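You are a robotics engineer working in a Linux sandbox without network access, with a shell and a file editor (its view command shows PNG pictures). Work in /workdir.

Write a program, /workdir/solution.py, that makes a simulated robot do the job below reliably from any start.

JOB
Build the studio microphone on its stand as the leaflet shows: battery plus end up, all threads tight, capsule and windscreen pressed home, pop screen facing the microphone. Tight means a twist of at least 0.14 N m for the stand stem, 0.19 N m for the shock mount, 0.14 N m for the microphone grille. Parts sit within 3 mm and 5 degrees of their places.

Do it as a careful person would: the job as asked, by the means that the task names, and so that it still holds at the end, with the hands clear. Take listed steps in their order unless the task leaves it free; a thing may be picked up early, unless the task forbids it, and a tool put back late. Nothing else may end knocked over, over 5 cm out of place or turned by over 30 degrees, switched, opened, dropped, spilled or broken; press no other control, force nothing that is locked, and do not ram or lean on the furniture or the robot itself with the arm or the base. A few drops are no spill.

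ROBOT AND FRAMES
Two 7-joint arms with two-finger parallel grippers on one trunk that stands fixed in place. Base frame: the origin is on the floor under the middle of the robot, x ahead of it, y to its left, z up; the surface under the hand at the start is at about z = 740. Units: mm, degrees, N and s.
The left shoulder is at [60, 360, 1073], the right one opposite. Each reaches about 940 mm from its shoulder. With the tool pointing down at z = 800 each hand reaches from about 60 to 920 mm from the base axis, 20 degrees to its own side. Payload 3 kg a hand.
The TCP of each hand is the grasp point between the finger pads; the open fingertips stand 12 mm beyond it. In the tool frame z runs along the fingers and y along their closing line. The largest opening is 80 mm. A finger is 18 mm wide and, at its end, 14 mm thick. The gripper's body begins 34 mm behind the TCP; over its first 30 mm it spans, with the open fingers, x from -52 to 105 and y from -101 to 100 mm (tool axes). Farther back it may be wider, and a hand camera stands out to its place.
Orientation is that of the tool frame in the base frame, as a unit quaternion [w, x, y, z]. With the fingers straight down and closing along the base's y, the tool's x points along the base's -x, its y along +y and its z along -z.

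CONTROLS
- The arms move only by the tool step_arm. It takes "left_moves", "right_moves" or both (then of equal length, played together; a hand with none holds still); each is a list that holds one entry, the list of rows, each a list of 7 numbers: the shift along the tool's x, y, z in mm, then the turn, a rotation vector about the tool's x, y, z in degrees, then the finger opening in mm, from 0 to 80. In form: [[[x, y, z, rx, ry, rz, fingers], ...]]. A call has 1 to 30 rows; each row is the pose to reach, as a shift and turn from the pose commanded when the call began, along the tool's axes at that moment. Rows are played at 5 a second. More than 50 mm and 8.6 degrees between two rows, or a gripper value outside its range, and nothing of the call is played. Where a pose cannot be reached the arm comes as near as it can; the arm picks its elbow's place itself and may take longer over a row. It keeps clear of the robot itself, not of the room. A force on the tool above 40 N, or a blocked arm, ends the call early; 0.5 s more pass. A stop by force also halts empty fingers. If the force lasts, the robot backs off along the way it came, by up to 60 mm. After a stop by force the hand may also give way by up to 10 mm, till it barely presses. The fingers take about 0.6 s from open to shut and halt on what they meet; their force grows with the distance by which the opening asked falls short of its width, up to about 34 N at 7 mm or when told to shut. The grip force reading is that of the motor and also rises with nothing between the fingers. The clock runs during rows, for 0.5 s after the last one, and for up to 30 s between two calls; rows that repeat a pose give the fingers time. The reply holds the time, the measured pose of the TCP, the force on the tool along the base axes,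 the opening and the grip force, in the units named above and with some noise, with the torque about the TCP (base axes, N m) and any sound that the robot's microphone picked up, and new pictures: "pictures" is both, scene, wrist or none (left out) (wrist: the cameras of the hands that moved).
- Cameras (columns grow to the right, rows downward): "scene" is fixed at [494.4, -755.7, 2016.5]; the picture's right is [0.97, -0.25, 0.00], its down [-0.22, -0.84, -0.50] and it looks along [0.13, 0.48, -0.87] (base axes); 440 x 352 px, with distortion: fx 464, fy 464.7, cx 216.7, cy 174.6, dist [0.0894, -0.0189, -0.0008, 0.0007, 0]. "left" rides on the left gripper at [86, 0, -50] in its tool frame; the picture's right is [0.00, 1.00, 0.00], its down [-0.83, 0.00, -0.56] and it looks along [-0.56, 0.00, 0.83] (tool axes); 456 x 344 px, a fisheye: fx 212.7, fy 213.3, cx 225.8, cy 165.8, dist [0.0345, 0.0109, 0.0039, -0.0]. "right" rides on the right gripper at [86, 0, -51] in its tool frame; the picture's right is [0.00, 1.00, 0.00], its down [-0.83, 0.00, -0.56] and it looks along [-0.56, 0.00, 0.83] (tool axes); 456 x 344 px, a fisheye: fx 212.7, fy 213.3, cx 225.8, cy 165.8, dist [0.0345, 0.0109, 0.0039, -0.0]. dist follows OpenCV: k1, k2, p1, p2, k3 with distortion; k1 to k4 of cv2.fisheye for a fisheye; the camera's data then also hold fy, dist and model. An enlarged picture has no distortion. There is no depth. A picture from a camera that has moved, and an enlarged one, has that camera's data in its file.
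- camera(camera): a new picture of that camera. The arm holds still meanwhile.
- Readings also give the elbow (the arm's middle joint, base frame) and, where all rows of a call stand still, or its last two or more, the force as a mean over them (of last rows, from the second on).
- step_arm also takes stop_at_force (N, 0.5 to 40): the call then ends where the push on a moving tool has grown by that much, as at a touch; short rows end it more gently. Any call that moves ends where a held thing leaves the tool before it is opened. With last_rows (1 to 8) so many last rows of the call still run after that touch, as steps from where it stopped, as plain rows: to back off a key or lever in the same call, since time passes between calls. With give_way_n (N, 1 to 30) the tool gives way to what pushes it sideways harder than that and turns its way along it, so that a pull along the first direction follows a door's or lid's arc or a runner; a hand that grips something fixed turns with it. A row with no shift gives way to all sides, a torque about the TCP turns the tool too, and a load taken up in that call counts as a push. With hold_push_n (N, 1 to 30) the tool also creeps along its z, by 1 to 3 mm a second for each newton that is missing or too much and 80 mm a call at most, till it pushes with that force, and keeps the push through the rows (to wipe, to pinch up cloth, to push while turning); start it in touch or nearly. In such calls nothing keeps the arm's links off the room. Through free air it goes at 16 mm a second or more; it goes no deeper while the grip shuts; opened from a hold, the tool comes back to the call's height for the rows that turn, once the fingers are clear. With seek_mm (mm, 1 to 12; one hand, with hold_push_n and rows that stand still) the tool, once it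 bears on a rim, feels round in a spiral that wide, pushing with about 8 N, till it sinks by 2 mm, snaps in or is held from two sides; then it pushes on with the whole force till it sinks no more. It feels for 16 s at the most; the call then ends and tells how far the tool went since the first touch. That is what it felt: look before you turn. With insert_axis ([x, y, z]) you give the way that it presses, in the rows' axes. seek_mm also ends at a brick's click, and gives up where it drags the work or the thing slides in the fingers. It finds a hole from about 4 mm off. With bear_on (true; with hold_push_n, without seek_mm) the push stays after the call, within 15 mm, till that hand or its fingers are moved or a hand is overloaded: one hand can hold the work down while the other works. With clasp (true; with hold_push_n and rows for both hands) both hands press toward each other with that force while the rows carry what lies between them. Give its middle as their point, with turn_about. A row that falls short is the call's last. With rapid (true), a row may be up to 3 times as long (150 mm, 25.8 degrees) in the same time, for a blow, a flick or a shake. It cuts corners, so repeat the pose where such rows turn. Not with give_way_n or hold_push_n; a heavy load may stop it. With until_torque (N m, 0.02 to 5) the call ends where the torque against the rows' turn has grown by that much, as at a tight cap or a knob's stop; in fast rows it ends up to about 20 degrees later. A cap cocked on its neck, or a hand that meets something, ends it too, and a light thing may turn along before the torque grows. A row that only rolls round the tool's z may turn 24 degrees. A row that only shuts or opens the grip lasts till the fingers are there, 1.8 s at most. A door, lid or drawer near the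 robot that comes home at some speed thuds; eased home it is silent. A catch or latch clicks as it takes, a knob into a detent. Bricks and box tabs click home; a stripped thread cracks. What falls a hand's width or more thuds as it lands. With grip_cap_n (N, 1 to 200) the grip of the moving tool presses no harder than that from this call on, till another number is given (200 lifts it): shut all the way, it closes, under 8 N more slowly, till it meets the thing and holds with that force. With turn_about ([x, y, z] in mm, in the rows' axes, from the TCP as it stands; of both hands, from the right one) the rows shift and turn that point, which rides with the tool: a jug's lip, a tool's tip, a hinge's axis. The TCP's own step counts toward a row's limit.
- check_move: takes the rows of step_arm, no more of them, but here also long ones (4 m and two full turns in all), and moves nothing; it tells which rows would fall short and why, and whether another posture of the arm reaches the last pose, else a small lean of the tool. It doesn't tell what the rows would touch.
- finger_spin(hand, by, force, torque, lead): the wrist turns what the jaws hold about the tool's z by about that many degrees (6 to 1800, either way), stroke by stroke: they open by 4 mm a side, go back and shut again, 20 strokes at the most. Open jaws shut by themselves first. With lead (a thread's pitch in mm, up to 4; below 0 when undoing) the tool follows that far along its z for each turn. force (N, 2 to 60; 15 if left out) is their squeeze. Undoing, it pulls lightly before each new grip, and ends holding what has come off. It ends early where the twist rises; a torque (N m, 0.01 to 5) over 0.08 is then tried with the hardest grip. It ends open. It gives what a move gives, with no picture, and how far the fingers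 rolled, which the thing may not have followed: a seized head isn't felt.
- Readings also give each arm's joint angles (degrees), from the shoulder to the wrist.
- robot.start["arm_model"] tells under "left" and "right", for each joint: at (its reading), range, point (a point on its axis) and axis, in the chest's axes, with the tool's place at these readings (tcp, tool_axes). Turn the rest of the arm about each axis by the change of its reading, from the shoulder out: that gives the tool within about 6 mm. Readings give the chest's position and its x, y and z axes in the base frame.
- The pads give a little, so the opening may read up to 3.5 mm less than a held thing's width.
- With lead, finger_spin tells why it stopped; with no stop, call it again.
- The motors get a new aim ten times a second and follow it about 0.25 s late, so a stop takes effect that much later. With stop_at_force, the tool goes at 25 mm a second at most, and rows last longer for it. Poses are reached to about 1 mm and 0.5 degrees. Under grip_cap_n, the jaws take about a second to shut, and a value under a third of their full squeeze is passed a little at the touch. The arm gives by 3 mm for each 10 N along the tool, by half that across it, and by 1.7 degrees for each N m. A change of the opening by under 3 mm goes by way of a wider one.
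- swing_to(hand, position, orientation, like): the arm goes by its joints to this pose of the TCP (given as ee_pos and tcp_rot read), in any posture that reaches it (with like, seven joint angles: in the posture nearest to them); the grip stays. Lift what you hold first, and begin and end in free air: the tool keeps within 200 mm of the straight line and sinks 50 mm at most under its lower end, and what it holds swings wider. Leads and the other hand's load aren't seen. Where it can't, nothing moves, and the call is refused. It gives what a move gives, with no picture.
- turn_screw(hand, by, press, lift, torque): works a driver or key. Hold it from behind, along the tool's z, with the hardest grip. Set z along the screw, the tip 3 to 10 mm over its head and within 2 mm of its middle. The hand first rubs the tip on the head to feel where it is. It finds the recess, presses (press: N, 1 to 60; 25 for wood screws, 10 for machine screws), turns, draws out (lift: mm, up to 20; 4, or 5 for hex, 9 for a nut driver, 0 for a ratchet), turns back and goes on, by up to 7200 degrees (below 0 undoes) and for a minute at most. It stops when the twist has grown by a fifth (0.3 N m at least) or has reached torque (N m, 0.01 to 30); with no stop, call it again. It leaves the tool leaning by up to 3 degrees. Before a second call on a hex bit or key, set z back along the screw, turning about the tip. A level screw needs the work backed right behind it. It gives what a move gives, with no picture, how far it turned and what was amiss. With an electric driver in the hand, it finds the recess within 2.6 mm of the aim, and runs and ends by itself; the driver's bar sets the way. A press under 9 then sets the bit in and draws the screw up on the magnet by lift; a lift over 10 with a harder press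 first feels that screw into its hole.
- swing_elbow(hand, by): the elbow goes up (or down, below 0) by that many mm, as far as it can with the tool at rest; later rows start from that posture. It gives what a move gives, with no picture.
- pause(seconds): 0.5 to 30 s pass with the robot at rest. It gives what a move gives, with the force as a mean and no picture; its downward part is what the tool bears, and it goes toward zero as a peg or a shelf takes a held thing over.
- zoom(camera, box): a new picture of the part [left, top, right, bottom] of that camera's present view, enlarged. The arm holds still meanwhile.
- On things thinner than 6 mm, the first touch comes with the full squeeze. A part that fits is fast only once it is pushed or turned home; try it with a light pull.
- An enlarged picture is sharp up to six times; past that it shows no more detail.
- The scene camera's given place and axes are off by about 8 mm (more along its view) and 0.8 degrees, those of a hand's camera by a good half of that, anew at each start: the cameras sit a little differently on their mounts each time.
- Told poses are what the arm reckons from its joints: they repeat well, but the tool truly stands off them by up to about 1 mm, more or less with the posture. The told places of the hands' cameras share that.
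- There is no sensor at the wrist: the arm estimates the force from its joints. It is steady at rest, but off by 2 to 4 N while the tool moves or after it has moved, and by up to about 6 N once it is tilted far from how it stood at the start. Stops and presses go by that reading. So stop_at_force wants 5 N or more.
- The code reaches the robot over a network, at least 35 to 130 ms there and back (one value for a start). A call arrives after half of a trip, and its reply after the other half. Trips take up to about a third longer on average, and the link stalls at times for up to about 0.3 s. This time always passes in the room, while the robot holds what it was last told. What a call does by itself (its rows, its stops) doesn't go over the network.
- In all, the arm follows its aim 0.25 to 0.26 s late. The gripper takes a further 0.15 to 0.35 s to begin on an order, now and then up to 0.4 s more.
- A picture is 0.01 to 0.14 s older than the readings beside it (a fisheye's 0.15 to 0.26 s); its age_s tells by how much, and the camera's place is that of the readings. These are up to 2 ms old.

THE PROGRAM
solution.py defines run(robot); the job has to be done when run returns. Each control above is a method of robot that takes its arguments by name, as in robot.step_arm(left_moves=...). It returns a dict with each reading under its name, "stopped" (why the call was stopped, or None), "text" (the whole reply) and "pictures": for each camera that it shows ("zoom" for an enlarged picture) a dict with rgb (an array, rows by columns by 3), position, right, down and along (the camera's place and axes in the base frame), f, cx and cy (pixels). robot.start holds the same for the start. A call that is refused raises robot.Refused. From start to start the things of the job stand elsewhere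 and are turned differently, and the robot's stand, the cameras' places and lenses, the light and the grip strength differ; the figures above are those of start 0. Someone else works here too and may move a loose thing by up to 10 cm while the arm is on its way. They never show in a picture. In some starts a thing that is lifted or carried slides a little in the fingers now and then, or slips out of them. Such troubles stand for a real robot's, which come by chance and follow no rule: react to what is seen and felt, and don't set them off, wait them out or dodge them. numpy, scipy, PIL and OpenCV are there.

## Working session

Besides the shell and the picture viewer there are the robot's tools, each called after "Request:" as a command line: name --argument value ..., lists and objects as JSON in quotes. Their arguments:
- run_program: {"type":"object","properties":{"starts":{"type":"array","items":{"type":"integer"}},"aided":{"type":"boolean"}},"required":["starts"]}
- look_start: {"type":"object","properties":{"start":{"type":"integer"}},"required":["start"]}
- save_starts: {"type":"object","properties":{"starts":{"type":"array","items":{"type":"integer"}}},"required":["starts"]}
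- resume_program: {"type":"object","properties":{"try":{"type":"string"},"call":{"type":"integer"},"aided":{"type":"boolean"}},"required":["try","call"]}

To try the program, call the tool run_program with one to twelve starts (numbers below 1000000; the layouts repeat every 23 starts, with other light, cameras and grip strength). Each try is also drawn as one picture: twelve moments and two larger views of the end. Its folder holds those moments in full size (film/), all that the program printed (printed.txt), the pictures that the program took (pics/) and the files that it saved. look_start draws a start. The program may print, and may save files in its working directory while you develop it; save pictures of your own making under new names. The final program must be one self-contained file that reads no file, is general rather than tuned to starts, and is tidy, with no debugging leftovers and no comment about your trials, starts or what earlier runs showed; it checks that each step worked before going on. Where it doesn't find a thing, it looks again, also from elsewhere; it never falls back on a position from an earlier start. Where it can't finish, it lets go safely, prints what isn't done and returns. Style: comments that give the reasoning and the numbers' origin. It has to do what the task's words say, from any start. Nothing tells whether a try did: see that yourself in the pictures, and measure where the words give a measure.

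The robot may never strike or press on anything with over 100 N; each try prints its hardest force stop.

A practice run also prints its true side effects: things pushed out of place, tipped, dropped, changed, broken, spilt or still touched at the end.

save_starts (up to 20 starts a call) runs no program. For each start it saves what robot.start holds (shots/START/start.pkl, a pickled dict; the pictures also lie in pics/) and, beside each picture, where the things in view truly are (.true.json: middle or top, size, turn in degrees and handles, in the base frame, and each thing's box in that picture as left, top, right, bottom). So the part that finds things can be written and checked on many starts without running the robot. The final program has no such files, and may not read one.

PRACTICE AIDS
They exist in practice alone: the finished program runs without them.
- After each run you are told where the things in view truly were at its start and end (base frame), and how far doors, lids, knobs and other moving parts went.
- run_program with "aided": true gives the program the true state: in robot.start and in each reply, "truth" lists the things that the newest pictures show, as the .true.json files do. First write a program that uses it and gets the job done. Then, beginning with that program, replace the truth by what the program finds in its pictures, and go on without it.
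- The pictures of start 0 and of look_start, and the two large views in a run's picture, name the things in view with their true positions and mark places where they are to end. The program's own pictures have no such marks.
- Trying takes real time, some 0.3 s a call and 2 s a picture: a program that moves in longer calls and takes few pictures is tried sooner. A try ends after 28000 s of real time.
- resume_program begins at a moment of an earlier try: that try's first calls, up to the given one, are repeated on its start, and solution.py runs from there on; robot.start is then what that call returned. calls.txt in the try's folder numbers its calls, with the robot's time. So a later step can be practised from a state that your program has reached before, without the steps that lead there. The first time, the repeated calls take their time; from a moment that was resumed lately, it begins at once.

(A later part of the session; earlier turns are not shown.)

View /workdir/tmp/scenes0.png

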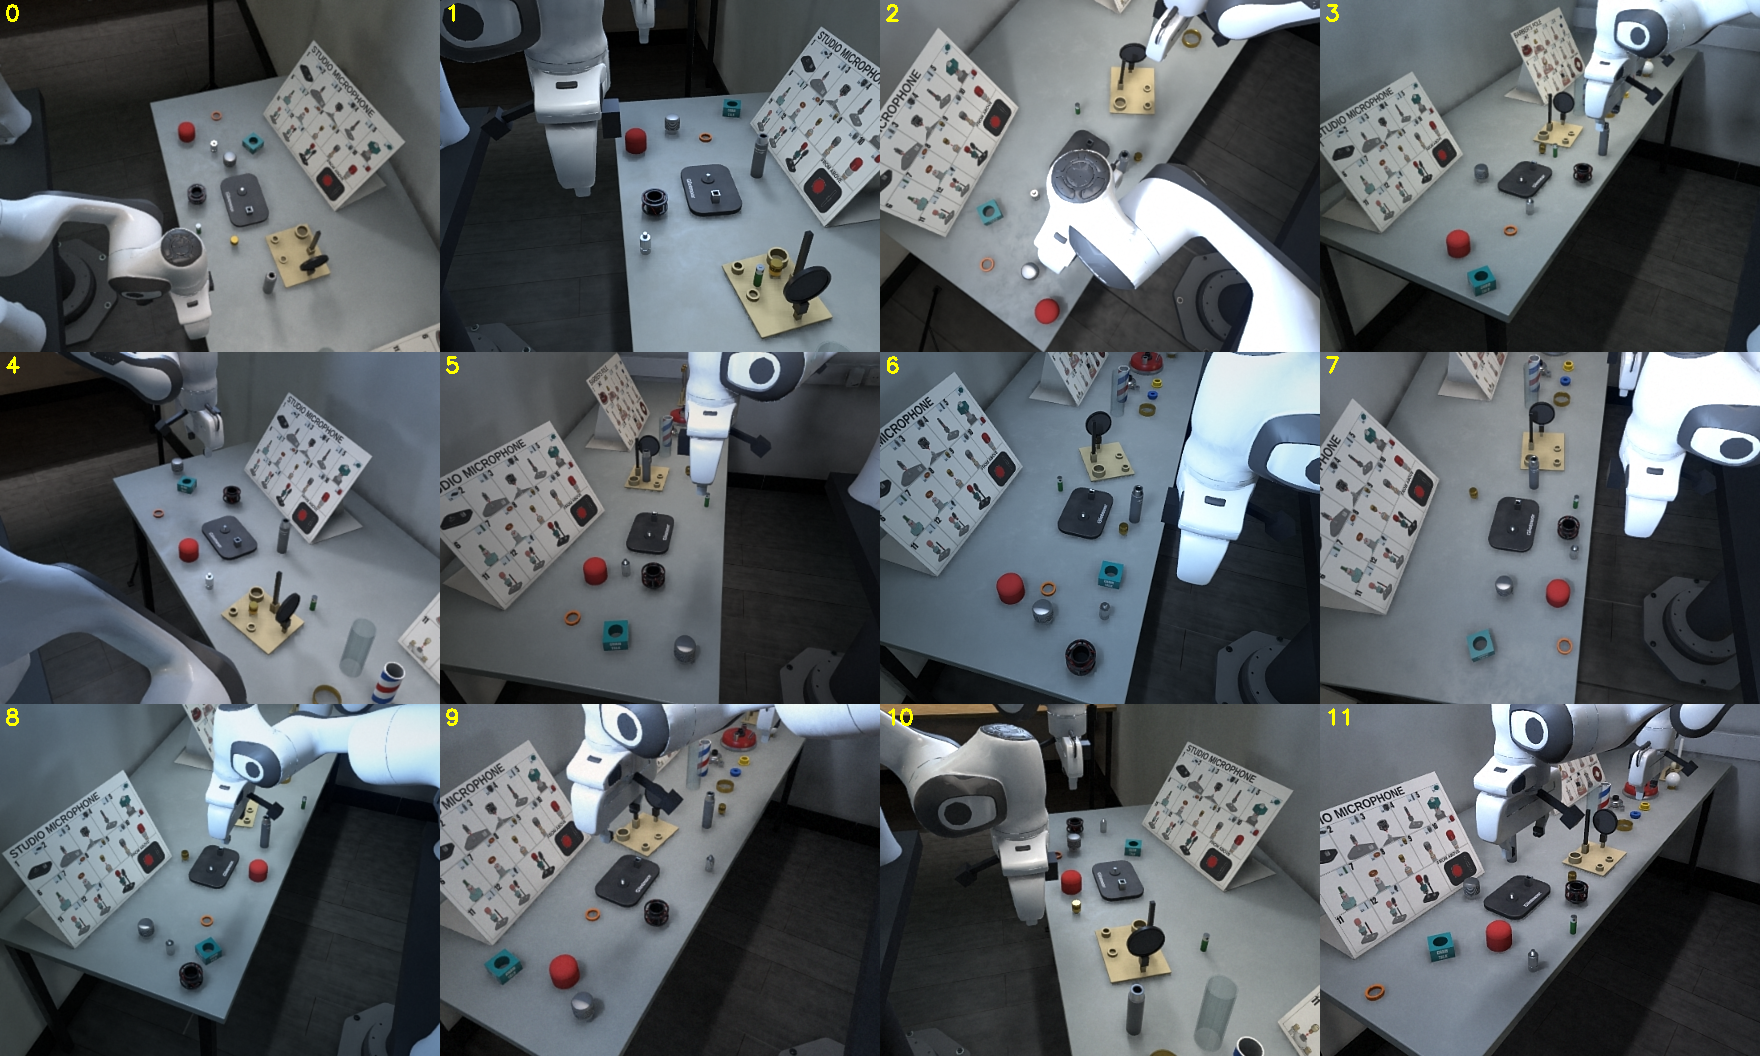

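View /workdir/tmp/scenes1.png

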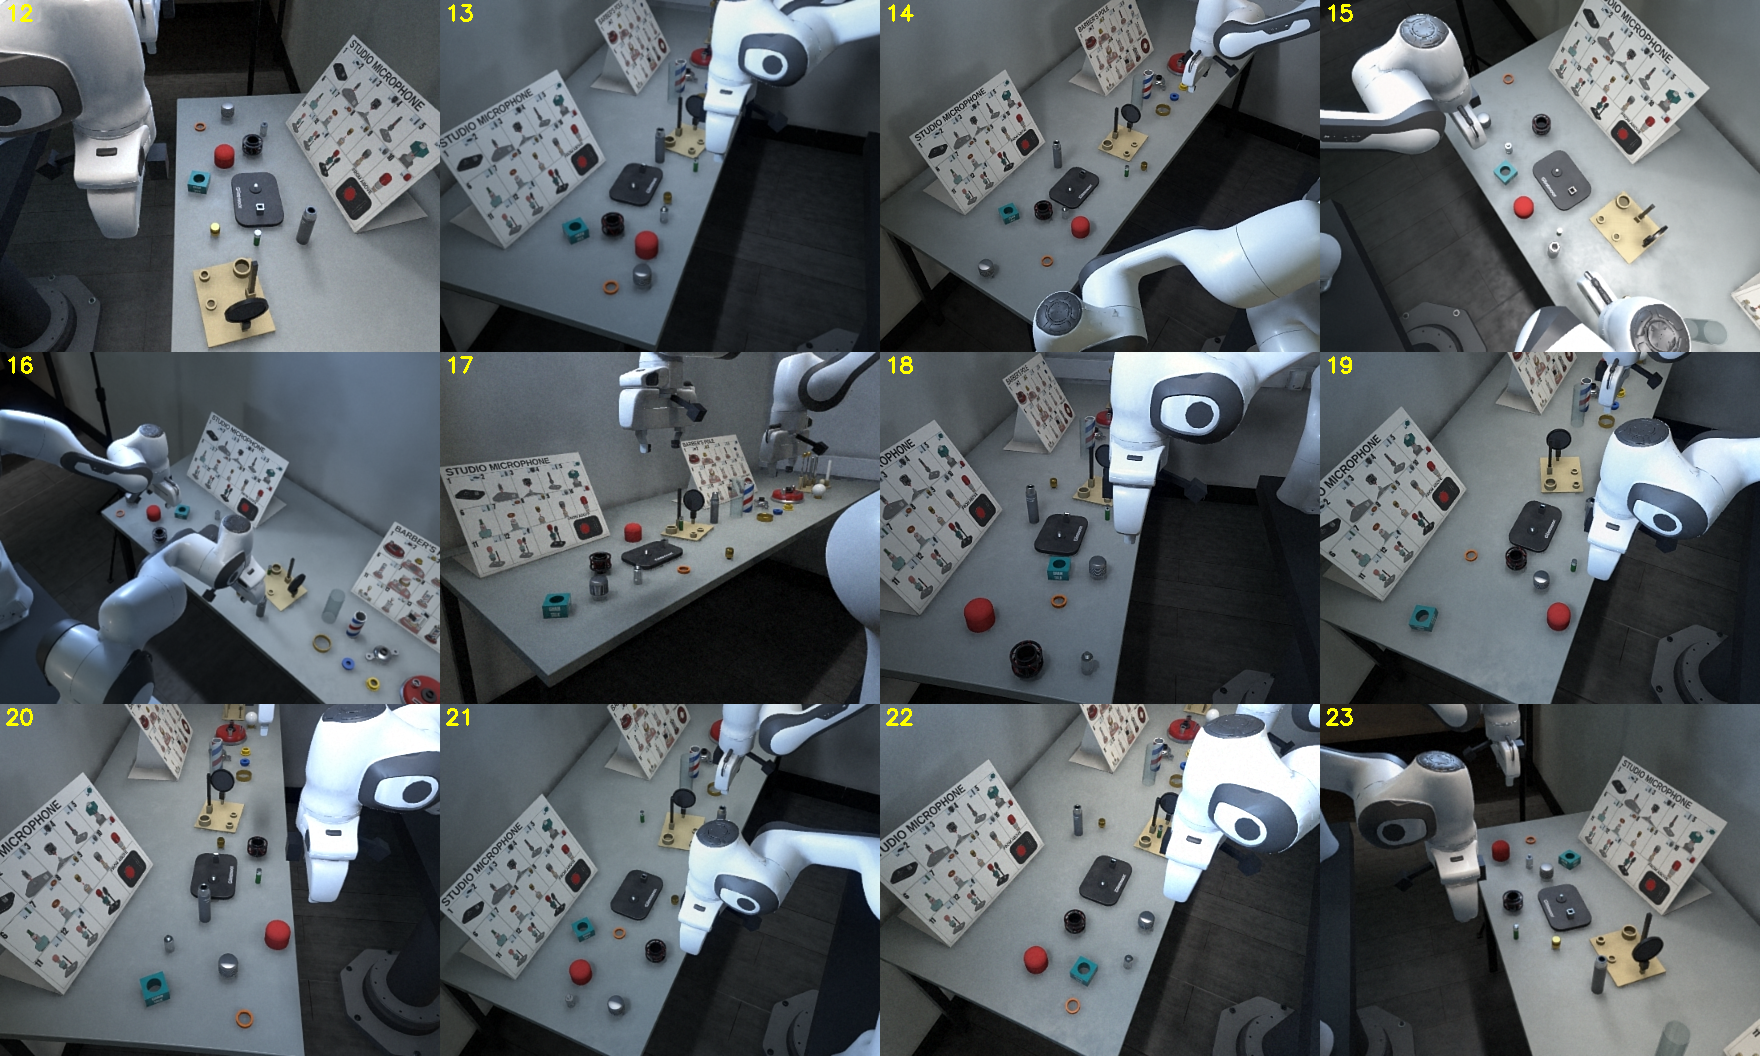

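```bash
cd /workdir; cat > tmp/t.py <<'E'
import json,collections
names=collections.OrderedDict()
T={}
for s in range(40):
    T[s]={}
    for c in ('scene','left','right'):
        for t in json.load(open(f'shots/{s}/pics/000_{c}.true.json'))['things']:
            T[s][t['name']]=t; names[t['name']]=t
for n,t in names.items():
    print(n,t['size'],t.get('foot_top_z'),[k for k in t if k not in('name','centre','size','yaw','tilt','foot_top_z','box')])
for n in names:
    if n in('brass collar','clear tube','striped drum','top bush'): continue
    print(n,' '.join(f"{s}:({T[s][n]['centre'][0]:.0f},{T[s][n]['centre'][1]:.0f},{T[s][n]['centre'][2]:.0f};{T[s][n]['yaw']:.0f})" for s in range(26) if n in T[s]))
json.dump(T,open('tmp/truth.json','w'))
E
python3 tmp/t.py
cat > solution.py <<'E'
import numpy as np
from PIL import Image
def run(robot):
    r=robot.zoom(camera='scene',box=[0,90,180,230])
    print(r['text'])
    print({k:(v if k!='rgb' else v.shape) for k,v in r['pictures']['zoom'].items()})
    for box in ([0,100,80,164],[50,100,130,164],[100,100,180,164],[0,140,80,204],[50,140,130,204],[100,140,180,204],[0,170,80,234],[50,170,130,234]):
        r=robot.zoom(camera='scene',box=box)
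    print(robot.start.get('truth'))
    print([m for m in dir(robot) if not m.startswith('_')])
E
```

```text
microphone body [30.0, 30.0, 115.0] [740.0, 855.0] []
name cube [50.0, 50.0, 30.0] [740.0, 770.0] []
green battery [14.0, 14.0, 50.0] [749.0, 799.0] []
orange channel ring [34.0, 34.0, 9.0] [740.0, 749.0] []
square post [10.0, 10.0, 140.0] [749.0, 889.0] []
pop screen [17.0, 80.0, 106.0] [771.0, 877.0] []
stand stem [22.0, 22.0, 51.0] [740.0, 791.0] []
shock mount [59.0, 59.0, 50.0] [740.0, 790.0] []
microphone capsule [23.0, 23.0, 32.0] [740.0, 772.0] []
microphone grille [42.0, 42.0, 50.0] [740.0, 790.0] []
red windscreen [57.0, 57.0, 54.0] [740.0, 794.0] []
brass collar [59.0, 59.0, 18.0] [740.0, 758.0] []
clear tube [50.0, 50.0, 150.0] [740.0, 889.0] []
microphone parts stand [160.0, 135.0, 49.0] [740.0, 789.0] []
striped drum [38.0, 38.0, 118.0] [740.0, 858.0] []
top bush [38.0, 38.0, 16.0] [740.0, 756.0] []
microphone stand base [170.0, 120.0, 40.0] [740.0, 780.0] []
microphone leaflet [420.0, 193.0, 265.0] [740.0, 1005.0] []
microphone body 0:(726,-404,797;158) 1:(867,72,797;-33) 2:(627,-19,797;-18) 3:(642,-184,797;-54) 4:(853,-37,797;-61) 5:(810,-303,806;-73) 6:(611,-44,797;-98) 7:(711,-72,797;-142) 8:(630,-181,797;-86) 9:(653,-294,797;-71) 10:(652,-377,797;-166) 11:(919,-126,797;50) 12:(882,-97,797;-100) 13:(766,-112,797;112) 14:(902,-33,797;-56) 15:(600,16,797;-91) 16:(624,-296,797;-34) 17:(796,-354,797;-132) 18:(839,-80,797;-179) 19:(597,-42,797;-46) 20:(750,221,797;-110) 21:(598,-275,797;3) 22:(903,-174,797;156) 23:(726,-404,797;158) 24:(867,72,797;-33) 25:(627,-19,797;-18)
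name cube 0:(825,64,755;27) 1:(880,370,755;74) 2:(851,287,755;-27) 3:(677,486,755;-125) 4:(735,361,755;131) 5:(747,323,755;-76) 6:(624,155,755;93) 7:(749,411,755;29) 8:(634,277,755;56) 9:(833,374,755;169) 10:(830,220,755;-21) 11:(815,278,755;-38) 12:(645,85,755;75) 13:(868,255,755;-40) 14:(898,238,755;-117) 15:(614,282,755;101) 16:(755,232,755;-151) 17:(687,368,755;139) 18:(707,121,755;-173) 19:(885,393,755;-167) 20:(833,426,755;116) 21:(828,253,755;144) 22:(677,264,755;-6) 23:(825,64,755;27) 24:(880,370,755;74) 25:(851,287,755;-27)
green battery 0:(581,-192,765;-91) 1:(767,-252,774;-89) 2:(833,-99,765;-99) 3:(773,-95,765;138) 4:(803,-251,765;161) 5:(591,-198,765;44) 6:(838,-94,765;-31) 7:(582,-15,765;17) 8:(564,-418,765;126) 9:(902,-280,765;-49) 10:(868,-217,765;-4) 11:(606,66,765;-147) 12:(773,-103,765;170) 13:(649,-99,765;173) 14:(673,-125,765;164) 15:(644,50,765;83) 16:(771,-215,774;157) 17:(814,-189,774;-147) 18:(632,-129,765;-171) 19:(591,120,765;123) 20:(620,84,765;-107) 21:(859,-219,765;98) 22:(652,-259,774;-39) 23:(581,-192,765;-91) 24:(767,-252,774;-89) 25:(833,-99,765;-99)
orange channel ring 0:(739,210,744;-90) 1:(776,243,744;127) 2:(773,397,744;44) 3:(713,297,744;57) 4:(597,276,744;-91) 5:(856,292,744;72) 6:(753,226,744;-20) 7:(565,379,744;20) 8:(679,180,744;-26) 9:(756,164,744;31) 10:(591,241,744;-85) 11:(838,433,744;177) 12:(654,321,744;-98) 13:(719,381,744;17) 14:(692,309,744;75) 15:(794,556,744;86) 16:(576,412,744;-103) 17:(615,32,744;151) 18:(682,214,744;-1) 19:(869,186,744;-175) 20:(644,470,744;-175) 21:(730,218,744;139) 22:(666,348,744;-172) 23:(739,210,744;-90) 24:(776,243,744;127) 25:(773,397,744;44)
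square post 0:(874,-335,819;-86) 1:(832,-264,819;-79) 2:(772,-239,819;-58) 3:(863,-236,819;-84) 4:(710,-217,819;-74) 5:(849,-338,819;-90) 6:(782,-238,819;-59) 7:(744,-215,819;-83) 8:(810,-314,819;-80) 9:(833,-179,819;-98) 10:(740,-196,819;-90) 11:(753,-275,819;-91) 12:(741,-232,819;-80) 13:(748,-255,819;-103) 14:(805,-268,819;-87) 15:(850,-39,819;-84) 16:(793,-285,819;-98) 17:(842,-208,819;-74) 18:(714,-296,819;-102) 19:(781,-194,819;-66) 20:(784,-222,819;-99) 21:(752,-224,819;-78) 22:(679,-274,819;-94) 23:(874,-335,819;-86) 24:(832,-264,819;-79) 25:(772,-239,819;-58)
pop screen 0:(848,-395,824;-86) 1:(814,-327,824;-79) 2:(777,-304,824;-58) 3:(840,-297,824;-84) 4:(697,-281,824;-74) 5:(819,-396,824;-90) 6:(787,-304,824;-59) 7:(722,-276,824;-83) 8:(790,-376,824;-80) 9:(795,-232,824;-98) 10:(710,-254,824;-90) 11:(722,-332,824;-91) 12:(721,-294,824;-80) 13:(706,-305,824;-103) 14:(778,-327,824;-87) 15:(826,-100,824;-84) 16:(756,-338,824;-98) 17:(829,-272,824;-74) 18:(673,-347,824;-102) 19:(777,-259,824;-66) 20:(746,-275,824;-99) 21:(734,-286,824;-78) 22:(645,-330,824;-94) 23:(848,-394,824;-86) 24:(814,-327,824;-79) 25:(777,-304,824;-58)
stand stem 0:(697,80,765;105) 1:(572,-138,765;109) 2:(779,182,765;60) 3:(705,203,765;135) 4:(604,-66,765;-107) 5:(773,139,765;132) 6:(613,252,765;109) 7:(569,144,765;-116) 8:(728,308,765;35) 9:(573,-119,765;176) 10:(768,362,765;-116) 11:(620,212,765;-107) 12:(845,278,765;101) 13:(673,135,765;-148) 14:(746,142,765;-87) 15:(662,341,765;-177) 16:(840,113,765;70) 17:(655,161,765;-46) 18:(585,367,765;73) 19:(617,-98,765;157) 20:(822,318,765;-128) 21:(751,454,765;-108) 22:(585,199,765;128) 23:(697,80,765;105) 24:(572,-138,765;109) 25:(779,182,765;60)
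shock mount 0:(602,-82,765;-4) 1:(604,-29,765;140) 2:(670,212,765;-148) 3:(639,-8,765;-41) 4:(833,227,765;117) 5:(699,159,765;-169) 6:(630,365,765;-168) 7:(593,79,765;-177) 8:(640,371,765;-86) 9:(614,107,765;-52) 10:(672,369,765;-133) 11:(659,-47,765;28) 12:(801,203,765;-12) 13:(781,219,765;169) 14:(805,177,765;-95) 15:(784,348,765;114) 16:(601,197,765;-141) 17:(770,189,765;-9) 18:(693,386,765;-69) 19:(740,162,765;105) 20:(625,-31,765;88) 21:(605,241,765;3) 22:(754,155,765;-82) 23:(603,-82,765;-4) 24:(604,-29,765;140) 25:(670,212,765;-148)
microphone capsule 0:(673,-252,756;-100) 1:(806,-232,765;-157) 2:(605,-71,756;-103) 3:(821,-96,756;-172) 4:(659,-198,765;-166) 5:(670,-386,756;170) 6:(628,11,756;-54) 7:(875,-3,756;52) 8:(841,-29,756;-63) 9:(638,-375,756;27) 10:(605,-27,756;-114) 11:(711,-119,756;61) 12:(678,-70,756;46) 13:(686,64,756;55) 14:(637,-186,756;26) 15:(688,-188,756;-161) 16:(633,-191,756;-151) 17:(574,-120,756;80) 18:(838,-279,756;19) 19:(619,-284,756;-73) 20:(734,-57,756;-121) 21:(624,55,756;-83) 22:(845,-234,756;50) 23:(673,-252,756;-100) 24:(806,-232,765;-157) 25:(605,-71,756;-103)
microphone grille 0:(732,15,765;-170) 1:(691,292,765;63) 2:(667,349,765;-48) 3:(911,131,765;-137) 4:(746,461,765;-12) 5:(602,337,765;2) 6:(736,293,765;-104) 7:(725,269,765;-131) 8:(812,279,765;159) 9:(631,376,765;16) 10:(652,271,765;-18) 11:(897,80,765;108) 12:(743,367,765;22) 13:(658,345,765;8) 14:(814,434,765;145) 15:(647,457,765;142) 16:(651,431,765;-25) 17:(668,271,765;95) 18:(614,112,765;-27) 19:(654,196,765;168) 20:(683,368,765;106) 21:(635,421,765;40) 22:(582,72,765;44) 23:(732,15,765;-170) 24:(691,292,765;63) 25:(667,349,765;-48)
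red windscreen 0:(624,158,767;42) 1:(584,224,767;115) 2:(577,400,767;-71) 3:(789,417,767;-143) 4:(605,65,767;-136) 5:(845,163,767;-100) 6:(827,258,767;94) 7:(596,264,767;-70) 8:(605,-42,767;68) 9:(711,330,767;-73) 10:(609,72,767;-106) 11:(725,189,767;-75) 12:(718,168,767;1) 13:(680,250,767;-38) 14:(672,162,767;-138) 15:(600,163,767;-137) 16:(664,304,767;146) 17:(887,-31,767;12) 18:(827,298,767;-144) 19:(579,269,767;101) 20:(575,273,767;129) 21:(765,374,767;-27) 22:(797,289,767;85) 23:(624,158,767;42) 24:(584,224,767;115) 25:(577,400,767;-71)
microphone parts stand 0:(836,-331,764;-86) 2:(737,-253,764;-58) 3:(825,-234,764;-84) 6:(747,-253,764;-59) 7:(706,-214,764;-83) 8:(772,-314,764;-80) 10:(703,-190,764;-90) 11:(716,-268,764;-91) 12:(703,-232,764;-80) 13:(712,-241,764;-103) 14:(768,-264,764;-87) 15:(812,-37,764;-84) 16:(756,-274,764;-98) 17:(804,-213,764;-74) 18:(679,-282,764;-102) 19:(744,-203,764;-66) 20:(748,-210,764;-99) 21:(714,-225,764;-78) 22:(642,-265,764;-94) 24:(794,-265,764;-79) 25:(737,-253,764;-58)
microphone stand base 1:(740,25,760;-90) 2:(740,25,760;-90) 4:(740,75,760;-90) 5:(740,-25,760;-90) 7:(740,75,760;-90) 8:(740,-25,760;-90) 9:(740,25,760;-90) 10:(740,75,760;-90) 11:(790,25,760;-90) 13:(790,25,760;-90) 15:(740,175,760;-90) 16:(740,25,760;-90) 17:(740,25,760;-90) 18:(740,-25,760;-90) 19:(740,25,760;-90) 20:(740,75,760;-90) 21:(740,75,760;-90) 22:(740,-25,760;-90) 23:(740,-125,760;-90) 24:(740,25,760;-90) 25:(740,25,760;-90)
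microphone leaflet 4:(1045,150,873;-93)
```

Request:
run_program --starts '[17]' --aided true

```text
start 17: the program ran to its end; ended at 1 s after 9 calls; force stops 0; side effects: none; picture: runs/004_start17/film.png
truly, at the start (base frame, mm): microphone body middle [796.0, -354.0, 797.0], turned -132.0 degrees; name cube middle [687.0, 368.0, 755.0], turned 139.0 degrees; green battery middle [814.0, -189.0, 774.0], turned -147.0 degrees; orange channel ring middle [615.0, 32.0, 744.0], turned 151.0 degrees; square post middle [842.0, -208.0, 819.0], turned -74.0 degrees; pop screen middle [829.0, -272.0, 824.0], turned -74.0 degrees; stand stem middle [655.0, 161.0, 765.0], turned -46.0 degrees; shock mount middle [770.0, 189.0, 765.0], turned -9.0 degrees; microphone capsule middle [574.0, -120.0, 756.0], turned 80.0 degrees; microphone grille middle [668.0, 271.0, 765.0], turned 95.0 degrees; red windscreen middle [887.0, -31.0, 767.0], turned 12.0 degrees; microphone stand base middle [740.0, 25.0, 760.0], turned -90.0 degrees; microphone parts stand middle [804.0, -213.0, 764.0], turned -74.0 degrees; clear tube middle [780.0, -475.0, 815.0], turned -90.0 degrees; brass collar middle [680.0, -515.0, 749.0], turned -90.0 degrees
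truly, at the end (base frame, mm): microphone body middle [796.0, -354.0, 797.0], turned -132.0 degrees; name cube middle [687.0, 368.0, 755.0], turned 139.0 degrees; green battery middle [814.0, -189.0, 774.0], turned -147.0 degrees; orange channel ring middle [615.0, 32.0, 744.0], turned 151.0 degrees; square post middle [842.0, -208.0, 819.0], turned -74.0 degrees; pop screen middle [829.0, -272.0, 824.0], turned -74.0 degrees; stand stem middle [655.0, 161.0, 765.0], turned -46.0 degrees; shock mount middle [770.0, 189.0, 765.0], turned -9.0 degrees; microphone capsule middle [574.0, -120.0, 756.0], turned 80.0 degrees; microphone grille middle [668.0, 271.0, 765.0], turned 95.0 degrees; red windscreen middle [887.0, -31.0, 767.0], turned 12.0 degrees; microphone stand base middle [740.0, 25.0, 760.0], turned -90.0 degrees; microphone parts stand middle [804.0, -213.0, 764.0], turned -74.0 degrees; clear tube middle [780.0, -475.0, 815.0], turned -90.0 degrees; brass collar middle [680.0, -515.0, 749.0], turned -90.0 degrees
2.52 times; it has an f, cx and cy of its own
{'position': array([  63.2,  691.7, 1176.9]), 'right': array([-0.7237, -0.6902,  0.    ]), 'down': array([-0.2241,  0.235 , -0.9458]), 'along': array([ 0.6527, -0.6844, -0.3248]), 'f': 910.3, 'cx': 531.7, 'cy': 211.6, 'age_s': 0.055, 'rgb': (351, 440, 3)}
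[{'name': 'microphone body', 'centre': [796.0, -354.0, 797.0], 'size': [30.0, 30.0, 115.0], 'yaw': -132.0, 'tilt': 0, 'foot_top_z': [740.0, 855.0]}, {'name': 'name cube', 'centre': [687.0, 368.0, 755.0], 'size': [50.0, 50.0, 30.0], 'yaw': 139.0, 'tilt': 0, 'foot_top_z': [740.0, 770.0]}, {'name': 'green battery', 'centre': [814.0, -189.0, 774.0], 'size': [14.0, 14.0, 50.0], 'yaw': -147.0, 'tilt': 0, 'foot_top_z': [749.0, 799.0]}, {'name': 'orange channel ring', 'centre': [615.0, 32.0, 744.0], 'size': [34.0, 34.0, 9.0], 'yaw': 151.0, 'tilt': 0, 'foot_top_z': [740.0, 749.0]}, {'name': 'square post', 'centre': [842.0, -208.0, 819.0], 'size': [10.0, 10.0, 140.0], 'yaw': -74.0, 'tilt': 0, 'foot_top_z': [749.0, 889.0]}, {'name': 'pop screen', 'centre': [829.0, -272.0, 824.0], 'size': [17.0, 80.0, 106.0], 'yaw': -74.0, 'tilt': 0, 'foot_top_z': [771.0, 877.0]}, {'name': 'stand stem', 'centre': [655.0, 161.0, 765.0], 'size': [22.0, 22.0, 51.0], 'yaw': -46.0, 'tilt': 0, 'foot_top_z': [740.0, 791.0]}, {'name': 'shock mount', 'centre': [770.0, 189.0, 765.0], 'size': [59.0, 59.0, 50.0], 'yaw': -9.0, 'tilt': 0, 'foot_top_z': [740.0, 790.0]}, {'name': 'microphone capsule', 'centre': [574.0, -120.0, 756.0], 'size': [23.0, 23.0, 32.0], 'yaw': 80.0, 'tilt': 0, 'foot_top_z': [740.0, 772.0]}, {'name': 'microphone grille', 'centre': [668.0, 271.0, 765.0], 'size': [42.0, 42.0, 50.0], 'yaw': 95.0, 'tilt': 0, 'foot_top_z': [740.0, 790.0]}, {'name': 'red windscreen', 'centre': [887.0, -31.0, 767.0], 'size': [57.0, 57.0, 54.0], 'yaw': 12.0, 'tilt': 0, 'foot_top_z': [740.0, 794.0]}, {'name': 'microphone stand base', 'centre': [740.0, 25.0, 760.0], 'size': [170.0, 120.0, 40.0], 'yaw': -90.0, 'tilt': 0, 'foot_top_z': [740.0, 780.0]}, {'name': 'microphone parts stand', 'centre': [804.0, -213.0, 764.0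], 'size': [160.0, 135.0, 49.0], 'yaw': -74.0, 'tilt': 0, 'foot_top_z': [740.0, 789.0]}, {'name': 'clear tube', 'centre': [780.0, -475.0, 815.0], 'size': [50.0, 50.0, 150.0], 'yaw': -90.0, 'tilt': 0, 'foot_top_z': [740.0, 889.0]}, {'name': 'brass collar', 'centre': [680.0, -515.0, 749.0], 'size': [59.0, 59.0, 18.0], 'yaw': -90.0, 'tilt': 0, 'foot_top_z': [740.0, 758.0]}]
['Refused', 'start']
```

```bash
cd /workdir; ls runs/004_start17 runs/004_start17/*; cat runs/004_start17/calls.txt; cat runs/004_start17/pics/002*.json
```

```text
runs/004_start17/calls.txt
runs/004_start17/film.png
runs/004_start17/printed.txt
runs/004_start17/solution.py

runs/004_start17:
calls.txt
film
film.png
pics
printed.txt
solution.py

runs/004_start17/film:
00_0s.png
01_0s.png
02_0s.png
03_0s.png
04_0s.png
05_0s.png
06_1s.png
07_1s.png
08_1s.png
09_1s.png
10_1s.png
11_1s.png

runs/004_start17/pics:
000_left.json
000_left.png
000_right.json
000_right.png
000_scene.json
000_scene.png
001_zoom.json
001_zoom.png
002_zoom.json
002_zoom.png
003_zoom.json
003_zoom.png
004_zoom.json
004_zoom.png
005_zoom.json
005_zoom.png
006_zoom.json
006_zoom.png
007_zoom.json
007_zoom.png
008_zoom.json
008_zoom.png
009_zoom.json
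009_zoom.png
1 0.1 s zoom
2 0.2 s zoom
3 0.2 s zoom
4 0.3 s zoom
5 0.4 s zoom
6 0.5 s zoom
7 0.6 s zoom
8 0.7 s zoom
9 0.8 s zoom
{"position": [63.2, 691.7, 1176.9], "right": [-0.7237, -0.6902, 0.0], "down": [-0.2241, 0.235, -0.9458], "along": [0.6527, -0.6844, -0.3248], "f": 2008.3, "cx": 1180.8, "cy": 407.5, "age_s": 0.078}
```

View /workdir/runs/004_start17/film.png

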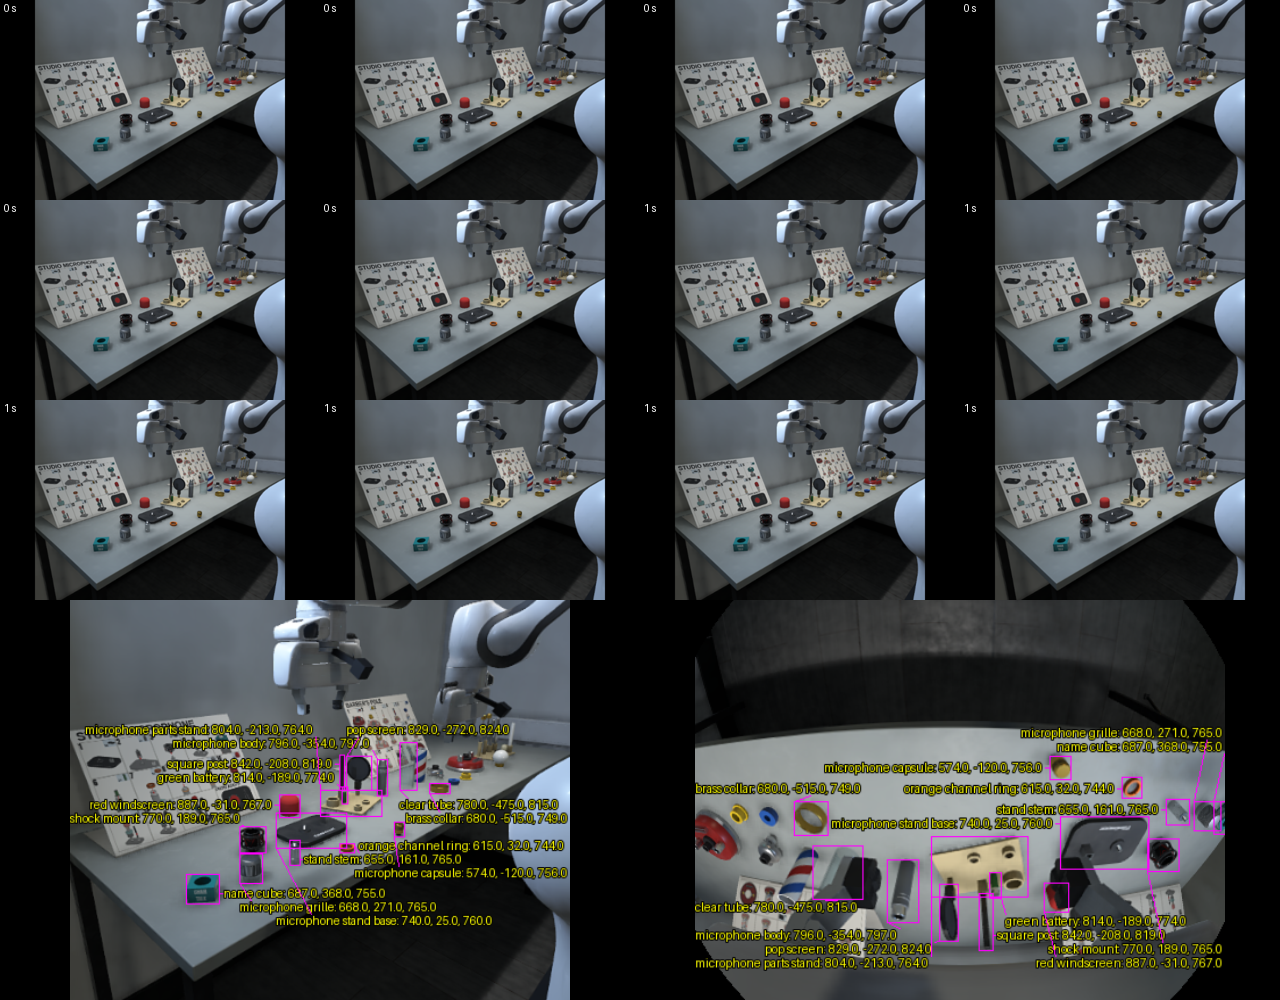

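```bash
cd /workdir; mkdir -p dev; cat > dev/lib0.py <<'E'
import numpy as np, cv2, pickle
from scipy.spatial.transform import Rotation as Rot
DOWN=np.array([[-1.,0,0],[0,1,0],[0,0,-1]])
def Rz(a): return Rot.from_euler('z',a,degrees=True).as_matrix()
def Ry(a): return Rot.from_euler('y',a,degrees=True).as_matrix()
def Rx(a): return Rot.from_euler('x',a,degrees=True).as_matrix()
def q2R(q): return Rot.from_quat([q[1],q[2],q[3],q[0]]).as_matrix()
class Arm:
    def __init__(s,robot,side):
        s.robot=robot; s.side=side; s.take(robot.start); s.grip=80.
    def take(s,r):
        s.r=r; s.p=np.array(r[s.side+'_ee_pos'],float); s.R=q2R(r[s.side+'_tcp_rot']); s.f=np.array(r[s.side+'_force']); s.w=r[s.side+'_width']
    def rows(s,p,R,grip,step=40,turn=8,hold=0):
        d=s.R.T@(np.array(p,float)-s.p); rv=Rot.from_matrix(s.R.T@R).as_rotvec(degrees=True)
        n=int(max(1,np.ceil(np.linalg.norm(d)/step),np.ceil(np.linalg.norm(rv)/turn)))
        return [[*(d*k/n),*(rv*k/n),grip] for k in list(range(1,n+1))+[n]*hold]
    def go(s,p,R=None,grip=None,step=40,turn=8,hold=0,**kw):
        R=s.R if R is None else R
        if grip is not None: s.grip=grip
        while True:
            rows=s.rows(p,R,s.grip,step,turn,hold)
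            r=s.robot.step_arm(**{s.side+'_moves':[[[float(v) for v in w] for w in rows[:30]]]},**kw); s.take(r)
            if len(rows)<=30 or r['stopped']: return r
    def show(s,tag=''):
        r=s.r
        print(tag,s.side,'t',r['clock'],'p',r[s.side+'_ee_pos'],'F',r[s.side+'_force'],'T',r[s.side+'_torque'],'w',s.w,'gf',r[s.side+'_grasp_force'],'J',r[s.side+'_joint angles'],'stop',r['stopped'])
def project(pic,P):
    P=np.atleast_2d(P)-pic['position']
    x,y,z=P@pic['right'],P@pic['down'],P@pic['along']
    if pic.get('model')=='fisheye':
        r=np.hypot(x,y); th=np.arctan2(r,z); k=pic['dist']
        d=th*(1+k[0]*th**2+k[1]*th**4+k[2]*th**6+k[3]*th**8)/np.maximum(r,1e-9)
        return np.c_[pic['cx']+pic['f']*x*d,pic['cy']+pic['fy']*y*d]
    x,y=x/z,y/z
    if pic.get('model')=='radial':
        k1,k2,p1,p2,k3=pic['dist']; r2=x*x+y*y; g=1+k1*r2+k2*r2**2+k3*r2**3
        x,y=x*g+2*p1*x*y+p2*(r2+2*x*x),y*g+p1*(r2+2*y*y)+2*p2*x*y
    return np.c_[pic['cx']+pic['f']*x,pic['cy']+pic.get('fy',pic['f'])*y]
def zoom_at(robot,cam,pic,P,half):
    u,v=project(pic,P)[0]
    return robot.zoom(camera=cam,box=[float(u-half),float(v-half*.754),float(u+half),float(v+half*.754)])['pictures']['zoom']
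E
cat dev/lib0.py > solution.py; cat >> solution.py <<'E'
def run(robot):
    L=Arm(robot,'left')
    R=Ry(-22)@DOWN
    for y in (215,100,-15):
      for (x,z) in ((850,1010),(810,935)):
        r=L.go([x,y,z],R,pictures='wrist'); L.show()
        print(r['text'])
        for box in ([130,60,230,135],[226,60,326,135],[130,125,230,200],[226,125,326,200]):
            robot.zoom(camera='left',box=box)
E
```

```text
(no output)
```

Request:
run_program --starts '[17]'

```text
start 17: the program ran to its end; ended at 11 s after 30 calls; force stops 0; side effects: none; picture: runs/005_start17/film.png
truly, at the start (base frame, mm): microphone body middle [796.0, -354.0, 797.0], turned -132.0 degrees; name cube middle [687.0, 368.0, 755.0], turned 139.0 degrees; green battery middle [814.0, -189.0, 774.0], turned -147.0 degrees; orange channel ring middle [615.0, 32.0, 744.0], turned 151.0 degrees; square post middle [842.0, -208.0, 819.0], turned -74.0 degrees; pop screen middle [829.0, -272.0, 824.0], turned -74.0 degrees; stand stem middle [655.0, 161.0, 765.0], turned -46.0 degrees; shock mount middle [770.0, 189.0, 765.0], turned -9.0 degrees; microphone capsule middle [574.0, -120.0, 756.0], turned 80.0 degrees; microphone grille middle [668.0, 271.0, 765.0], turned 95.0 degrees; red windscreen middle [887.0, -31.0, 767.0], turned 12.0 degrees; microphone stand base middle [740.0, 25.0, 760.0], turned -90.0 degrees; microphone parts stand middle [804.0, -213.0, 764.0], turned -74.0 degrees; clear tube middle [780.0, -475.0, 815.0], turned -90.0 degrees; brass collar middle [680.0, -515.0, 749.0], turned -90.0 degrees
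truly, at the end (base frame, mm): microphone body middle [796.0, -354.0, 797.0], turned -132.0 degrees; name cube middle [687.0, 368.0, 755.0], turned 139.0 degrees; green battery middle [814.0, -189.0, 774.0], turned -147.0 degrees; orange channel ring middle [615.0, 32.0, 744.0], turned 151.0 degrees; square post middle [842.0, -208.0, 819.0], turned -74.0 degrees; pop screen middle [829.0, -272.0, 824.0], turned -74.0 degrees; stand stem middle [655.0, 161.0, 765.0], turned -46.0 degrees; shock mount middle [770.0, 189.0, 765.0], turned -9.0 degrees; microphone capsule middle [574.0, -120.0, 756.0], turned 80.0 degrees; microphone grille middle [668.0, 271.0, 765.0], turned 95.0 degrees; red windscreen middle [887.0, -31.0, 767.0], turned 12.0 degrees; microphone stand base middle [740.0, 25.0, 760.0], turned -90.0 degrees; microphone parts stand middle [804.0, -213.0, 764.0], turned -74.0 degrees; microphone leaflet middle [1058.0, 213.0, 873.0], turned -89.0 degrees; clear tube middle [780.0, -475.0, 815.0], turned -90.0 degrees; brass collar middle [680.0, -515.0, 749.0], turned -90.0 degrees
, 0.03]
left_width: 80.1
left_grasp_force: 0.0
left_joint angles: [22.2, 43.2, -2.9, 81.5, -10.2, 34.5, 27.8]
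left_elbow: [318.0, 260.1, 1246.9]
right_ee_pos: [510.9, -254.4, 983.4]
right_tcp_rot: [0.0, 0.0, 1.0, 0.0]
right_force: [0.7, -1.7, -0.5]
right_torque: [0.08, 0.22, 0.03]
right_width: 80.1
right_grasp_force: 0.0
right_joint angles: [7.5, -7.4, 5.6, 141.2, 1.0, 46.2, 12.4]
right_elbow: [98.9, -346.9, 1397.0]
left joints allow a turn about the tool's z of: [260.0, -120.0]
chest position: [-0.1, 0.1, 1073.0]
chest axes: [[1.0, 0.0, 0.0001], [0.0, 1.0, -0.0001], [-0.0001, 0.0001, 1.0]]
 left t 8.9 p [844.9, -4.9, 1002.4] F [0.6, 1.8, 1.7] T [-0.16, -0.03, -0.11] w 80.1 gf 0.0 J [27.3, 66.1, -2.0, 30.2, -8.3, 64.3, 29.1] stop None
clock: 8.9
left_ee_pos: [844.9, -4.9, 1002.4]
left_tcp_rot: [0.188, 0.0, 0.982, -0.003]
left_force: [0.6, 1.8, 1.7]
left_torque: [-0.16, -0.03, -0.11]
left_width: 80.1
left_grasp_force: 0.0
left_joint angles: [27.3, 66.1, -2.0, 30.2, -8.3, 64.3, 29.1]
left_elbow: [348.0, 215.0, 1125.9]
left hand out of reach, approached as far as the arm can: row 4 (row 4: the arm is stretched; short by 13.0 mm and 0.0 degrees)
right_ee_pos: [511.0, -254.7, 983.4]
right_tcp_rot: [0.0, 0.0, 1.0, 0.0]
right_force: [0.3, -0.9, -0.5]
right_torque: [0.01, 0.25, 0.02]
right_width: 80.1
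right_grasp_force: 0.0
right_joint angles: [7.5, -7.4, 5.6, 141.3, 1.0, 46.2, 12.4]
right_elbow: [98.9, -346.9, 1397.0]
left joints allow a turn about the tool's z of: [240.0, -90.0]
chest position: [0.1, -0.1, 1073.0]
chest axes: [[1.0, -0.0001, -0.0001], [0.0001, 1.0, 0.0001], [0.0001, -0.0001, 1.0]]
 left t 10.7 p [809.6, -14.3, 936.2] F [-0.8, 1.0, 1.0] T [-0.32, -0.08, 0.07] w 80.1 gf 0.0 J [31.6, 54.0, -5.9, 61.8, -8.1, 45.0, 33.6] stop None
clock: 10.7
left_ee_pos: [809.6, -14.3, 936.2]
left_tcp_rot: [0.192, 0.001, 0.981, 0.0]
left_force: [-0.8, 1.0, 1.0]
left_torque: [-0.32, -0.08, 0.07]
left_width: 80.1
left_grasp_force: 0.0
left_joint angles: [31.6, 54.0, -5.9, 61.8, -8.1, 45.0, 33.6]
left_elbow: [323.0, 207.9, 1192.0]
right_ee_pos: [511.0, -254.6, 983.4]
right_tcp_rot: [0.0, 0.0, 1.0, 0.0]
right_force: [-0.4, -0.3, -0.1]
right_torque: [0.0, 0.3, 0.02]
right_width: 80.1
right_grasp_force: 0.0
right_joint angles: [7.5, -7.4, 5.6, 141.2, 1.0, 46.2, 12.4]
right_elbow: [98.9, -346.9, 1397.0]
left joints allow a turn about the tool's z of: [260.0, -100.0]
chest position: [-0.0, -0.1, 1073.0]
chest axes: [[1.0, 0.0, 0.0], [0.0, 1.0, 0.0001], [0.0, -0.0001, 1.0]]
```

```bash
cd /workdir; cat > dev/mont.py <<'E'
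import sys,cv2,numpy as np,os
def mont(files,out,cols=4,scale=1.0,rot=False):
    ims=[]
    for f in files:
        im=cv2.imread(f)
        if rot: im=np.ascontiguousarray(im[::-1,::-1])
        im=cv2.resize(im,None,fx=scale,fy=scale,interpolation=cv2.INTER_CUBIC if scale>=1 else cv2.INTER_AREA)
        cv2.putText(im,os.path.basename(f)[:-4],(3,14),0,0.45,(0,255,255),1)
        ims.append(im)
    h=max(i.shape[0] for i in ims); w=max(i.shape[1] for i in ims)
    rows=(len(ims)+cols-1)//cols
    M=np.zeros((rows*h,cols*w,3),np.uint8)
    for k,i in enumerate(ims): M[k//cols*h:k//cols*h+i.shape[0],k%cols*w:k%cols*w+i.shape[1]]=i
    cv2.imwrite(out,M)
if __name__=='__main__':
    mont(sys.argv[5:],sys.argv[1],int(sys.argv[2]),float(sys.argv[3]),sys.argv[4]=='r')
E
ls runs/005_start17/pics/*.png | tr '\n' ' '; python3 dev/mont.py tmp/a.png 4 1 r $(ls runs/005_start17/pics/*.png | sed -n 4,15p)
```

```text
runs/005_start17/pics/000_left.png runs/005_start17/pics/000_right.png runs/005_start17/pics/000_scene.png runs/005_start17/pics/001_left.png runs/005_start17/pics/002_zoom.png runs/005_start17/pics/003_zoom.png runs/005_start17/pics/004_zoom.png runs/005_start17/pics/005_zoom.png runs/005_start17/pics/006_left.png runs/005_start17/pics/007_zoom.png runs/005_start17/pics/008_zoom.png runs/005_start17/pics/009_zoom.png runs/005_start17/pics/010_zoom.png runs/005_start17/pics/011_left.png runs/005_start17/pics/013_zoom.png runs/005_start17/pics/014_zoom.png runs/005_start17/pics/015_zoom.png runs/005_start17/pics/016_zoom.png runs/005_start17/pics/017_left.png runs/005_start17/pics/018_zoom.png runs/005_start17/pics/019_zoom.png runs/005_start17/pics/020_zoom.png runs/005_start17/pics/021_zoom.png runs/005_start17/pics/022_left.png runs/005_start17/pics/023_zoom.png runs/005_start17/pics/024_zoom.png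 runs/005_start17/pics/025_zoom.png runs/005_start17/pics/026_zoom.png runs/005_start17/pics/027_left.png runs/005_start17/pics/029_zoom.png runs/005_start17/pics/030_zoom.png runs/005_start17/pics/031_zoom.png runs/005_start17/pics/032_zoom.png 
```

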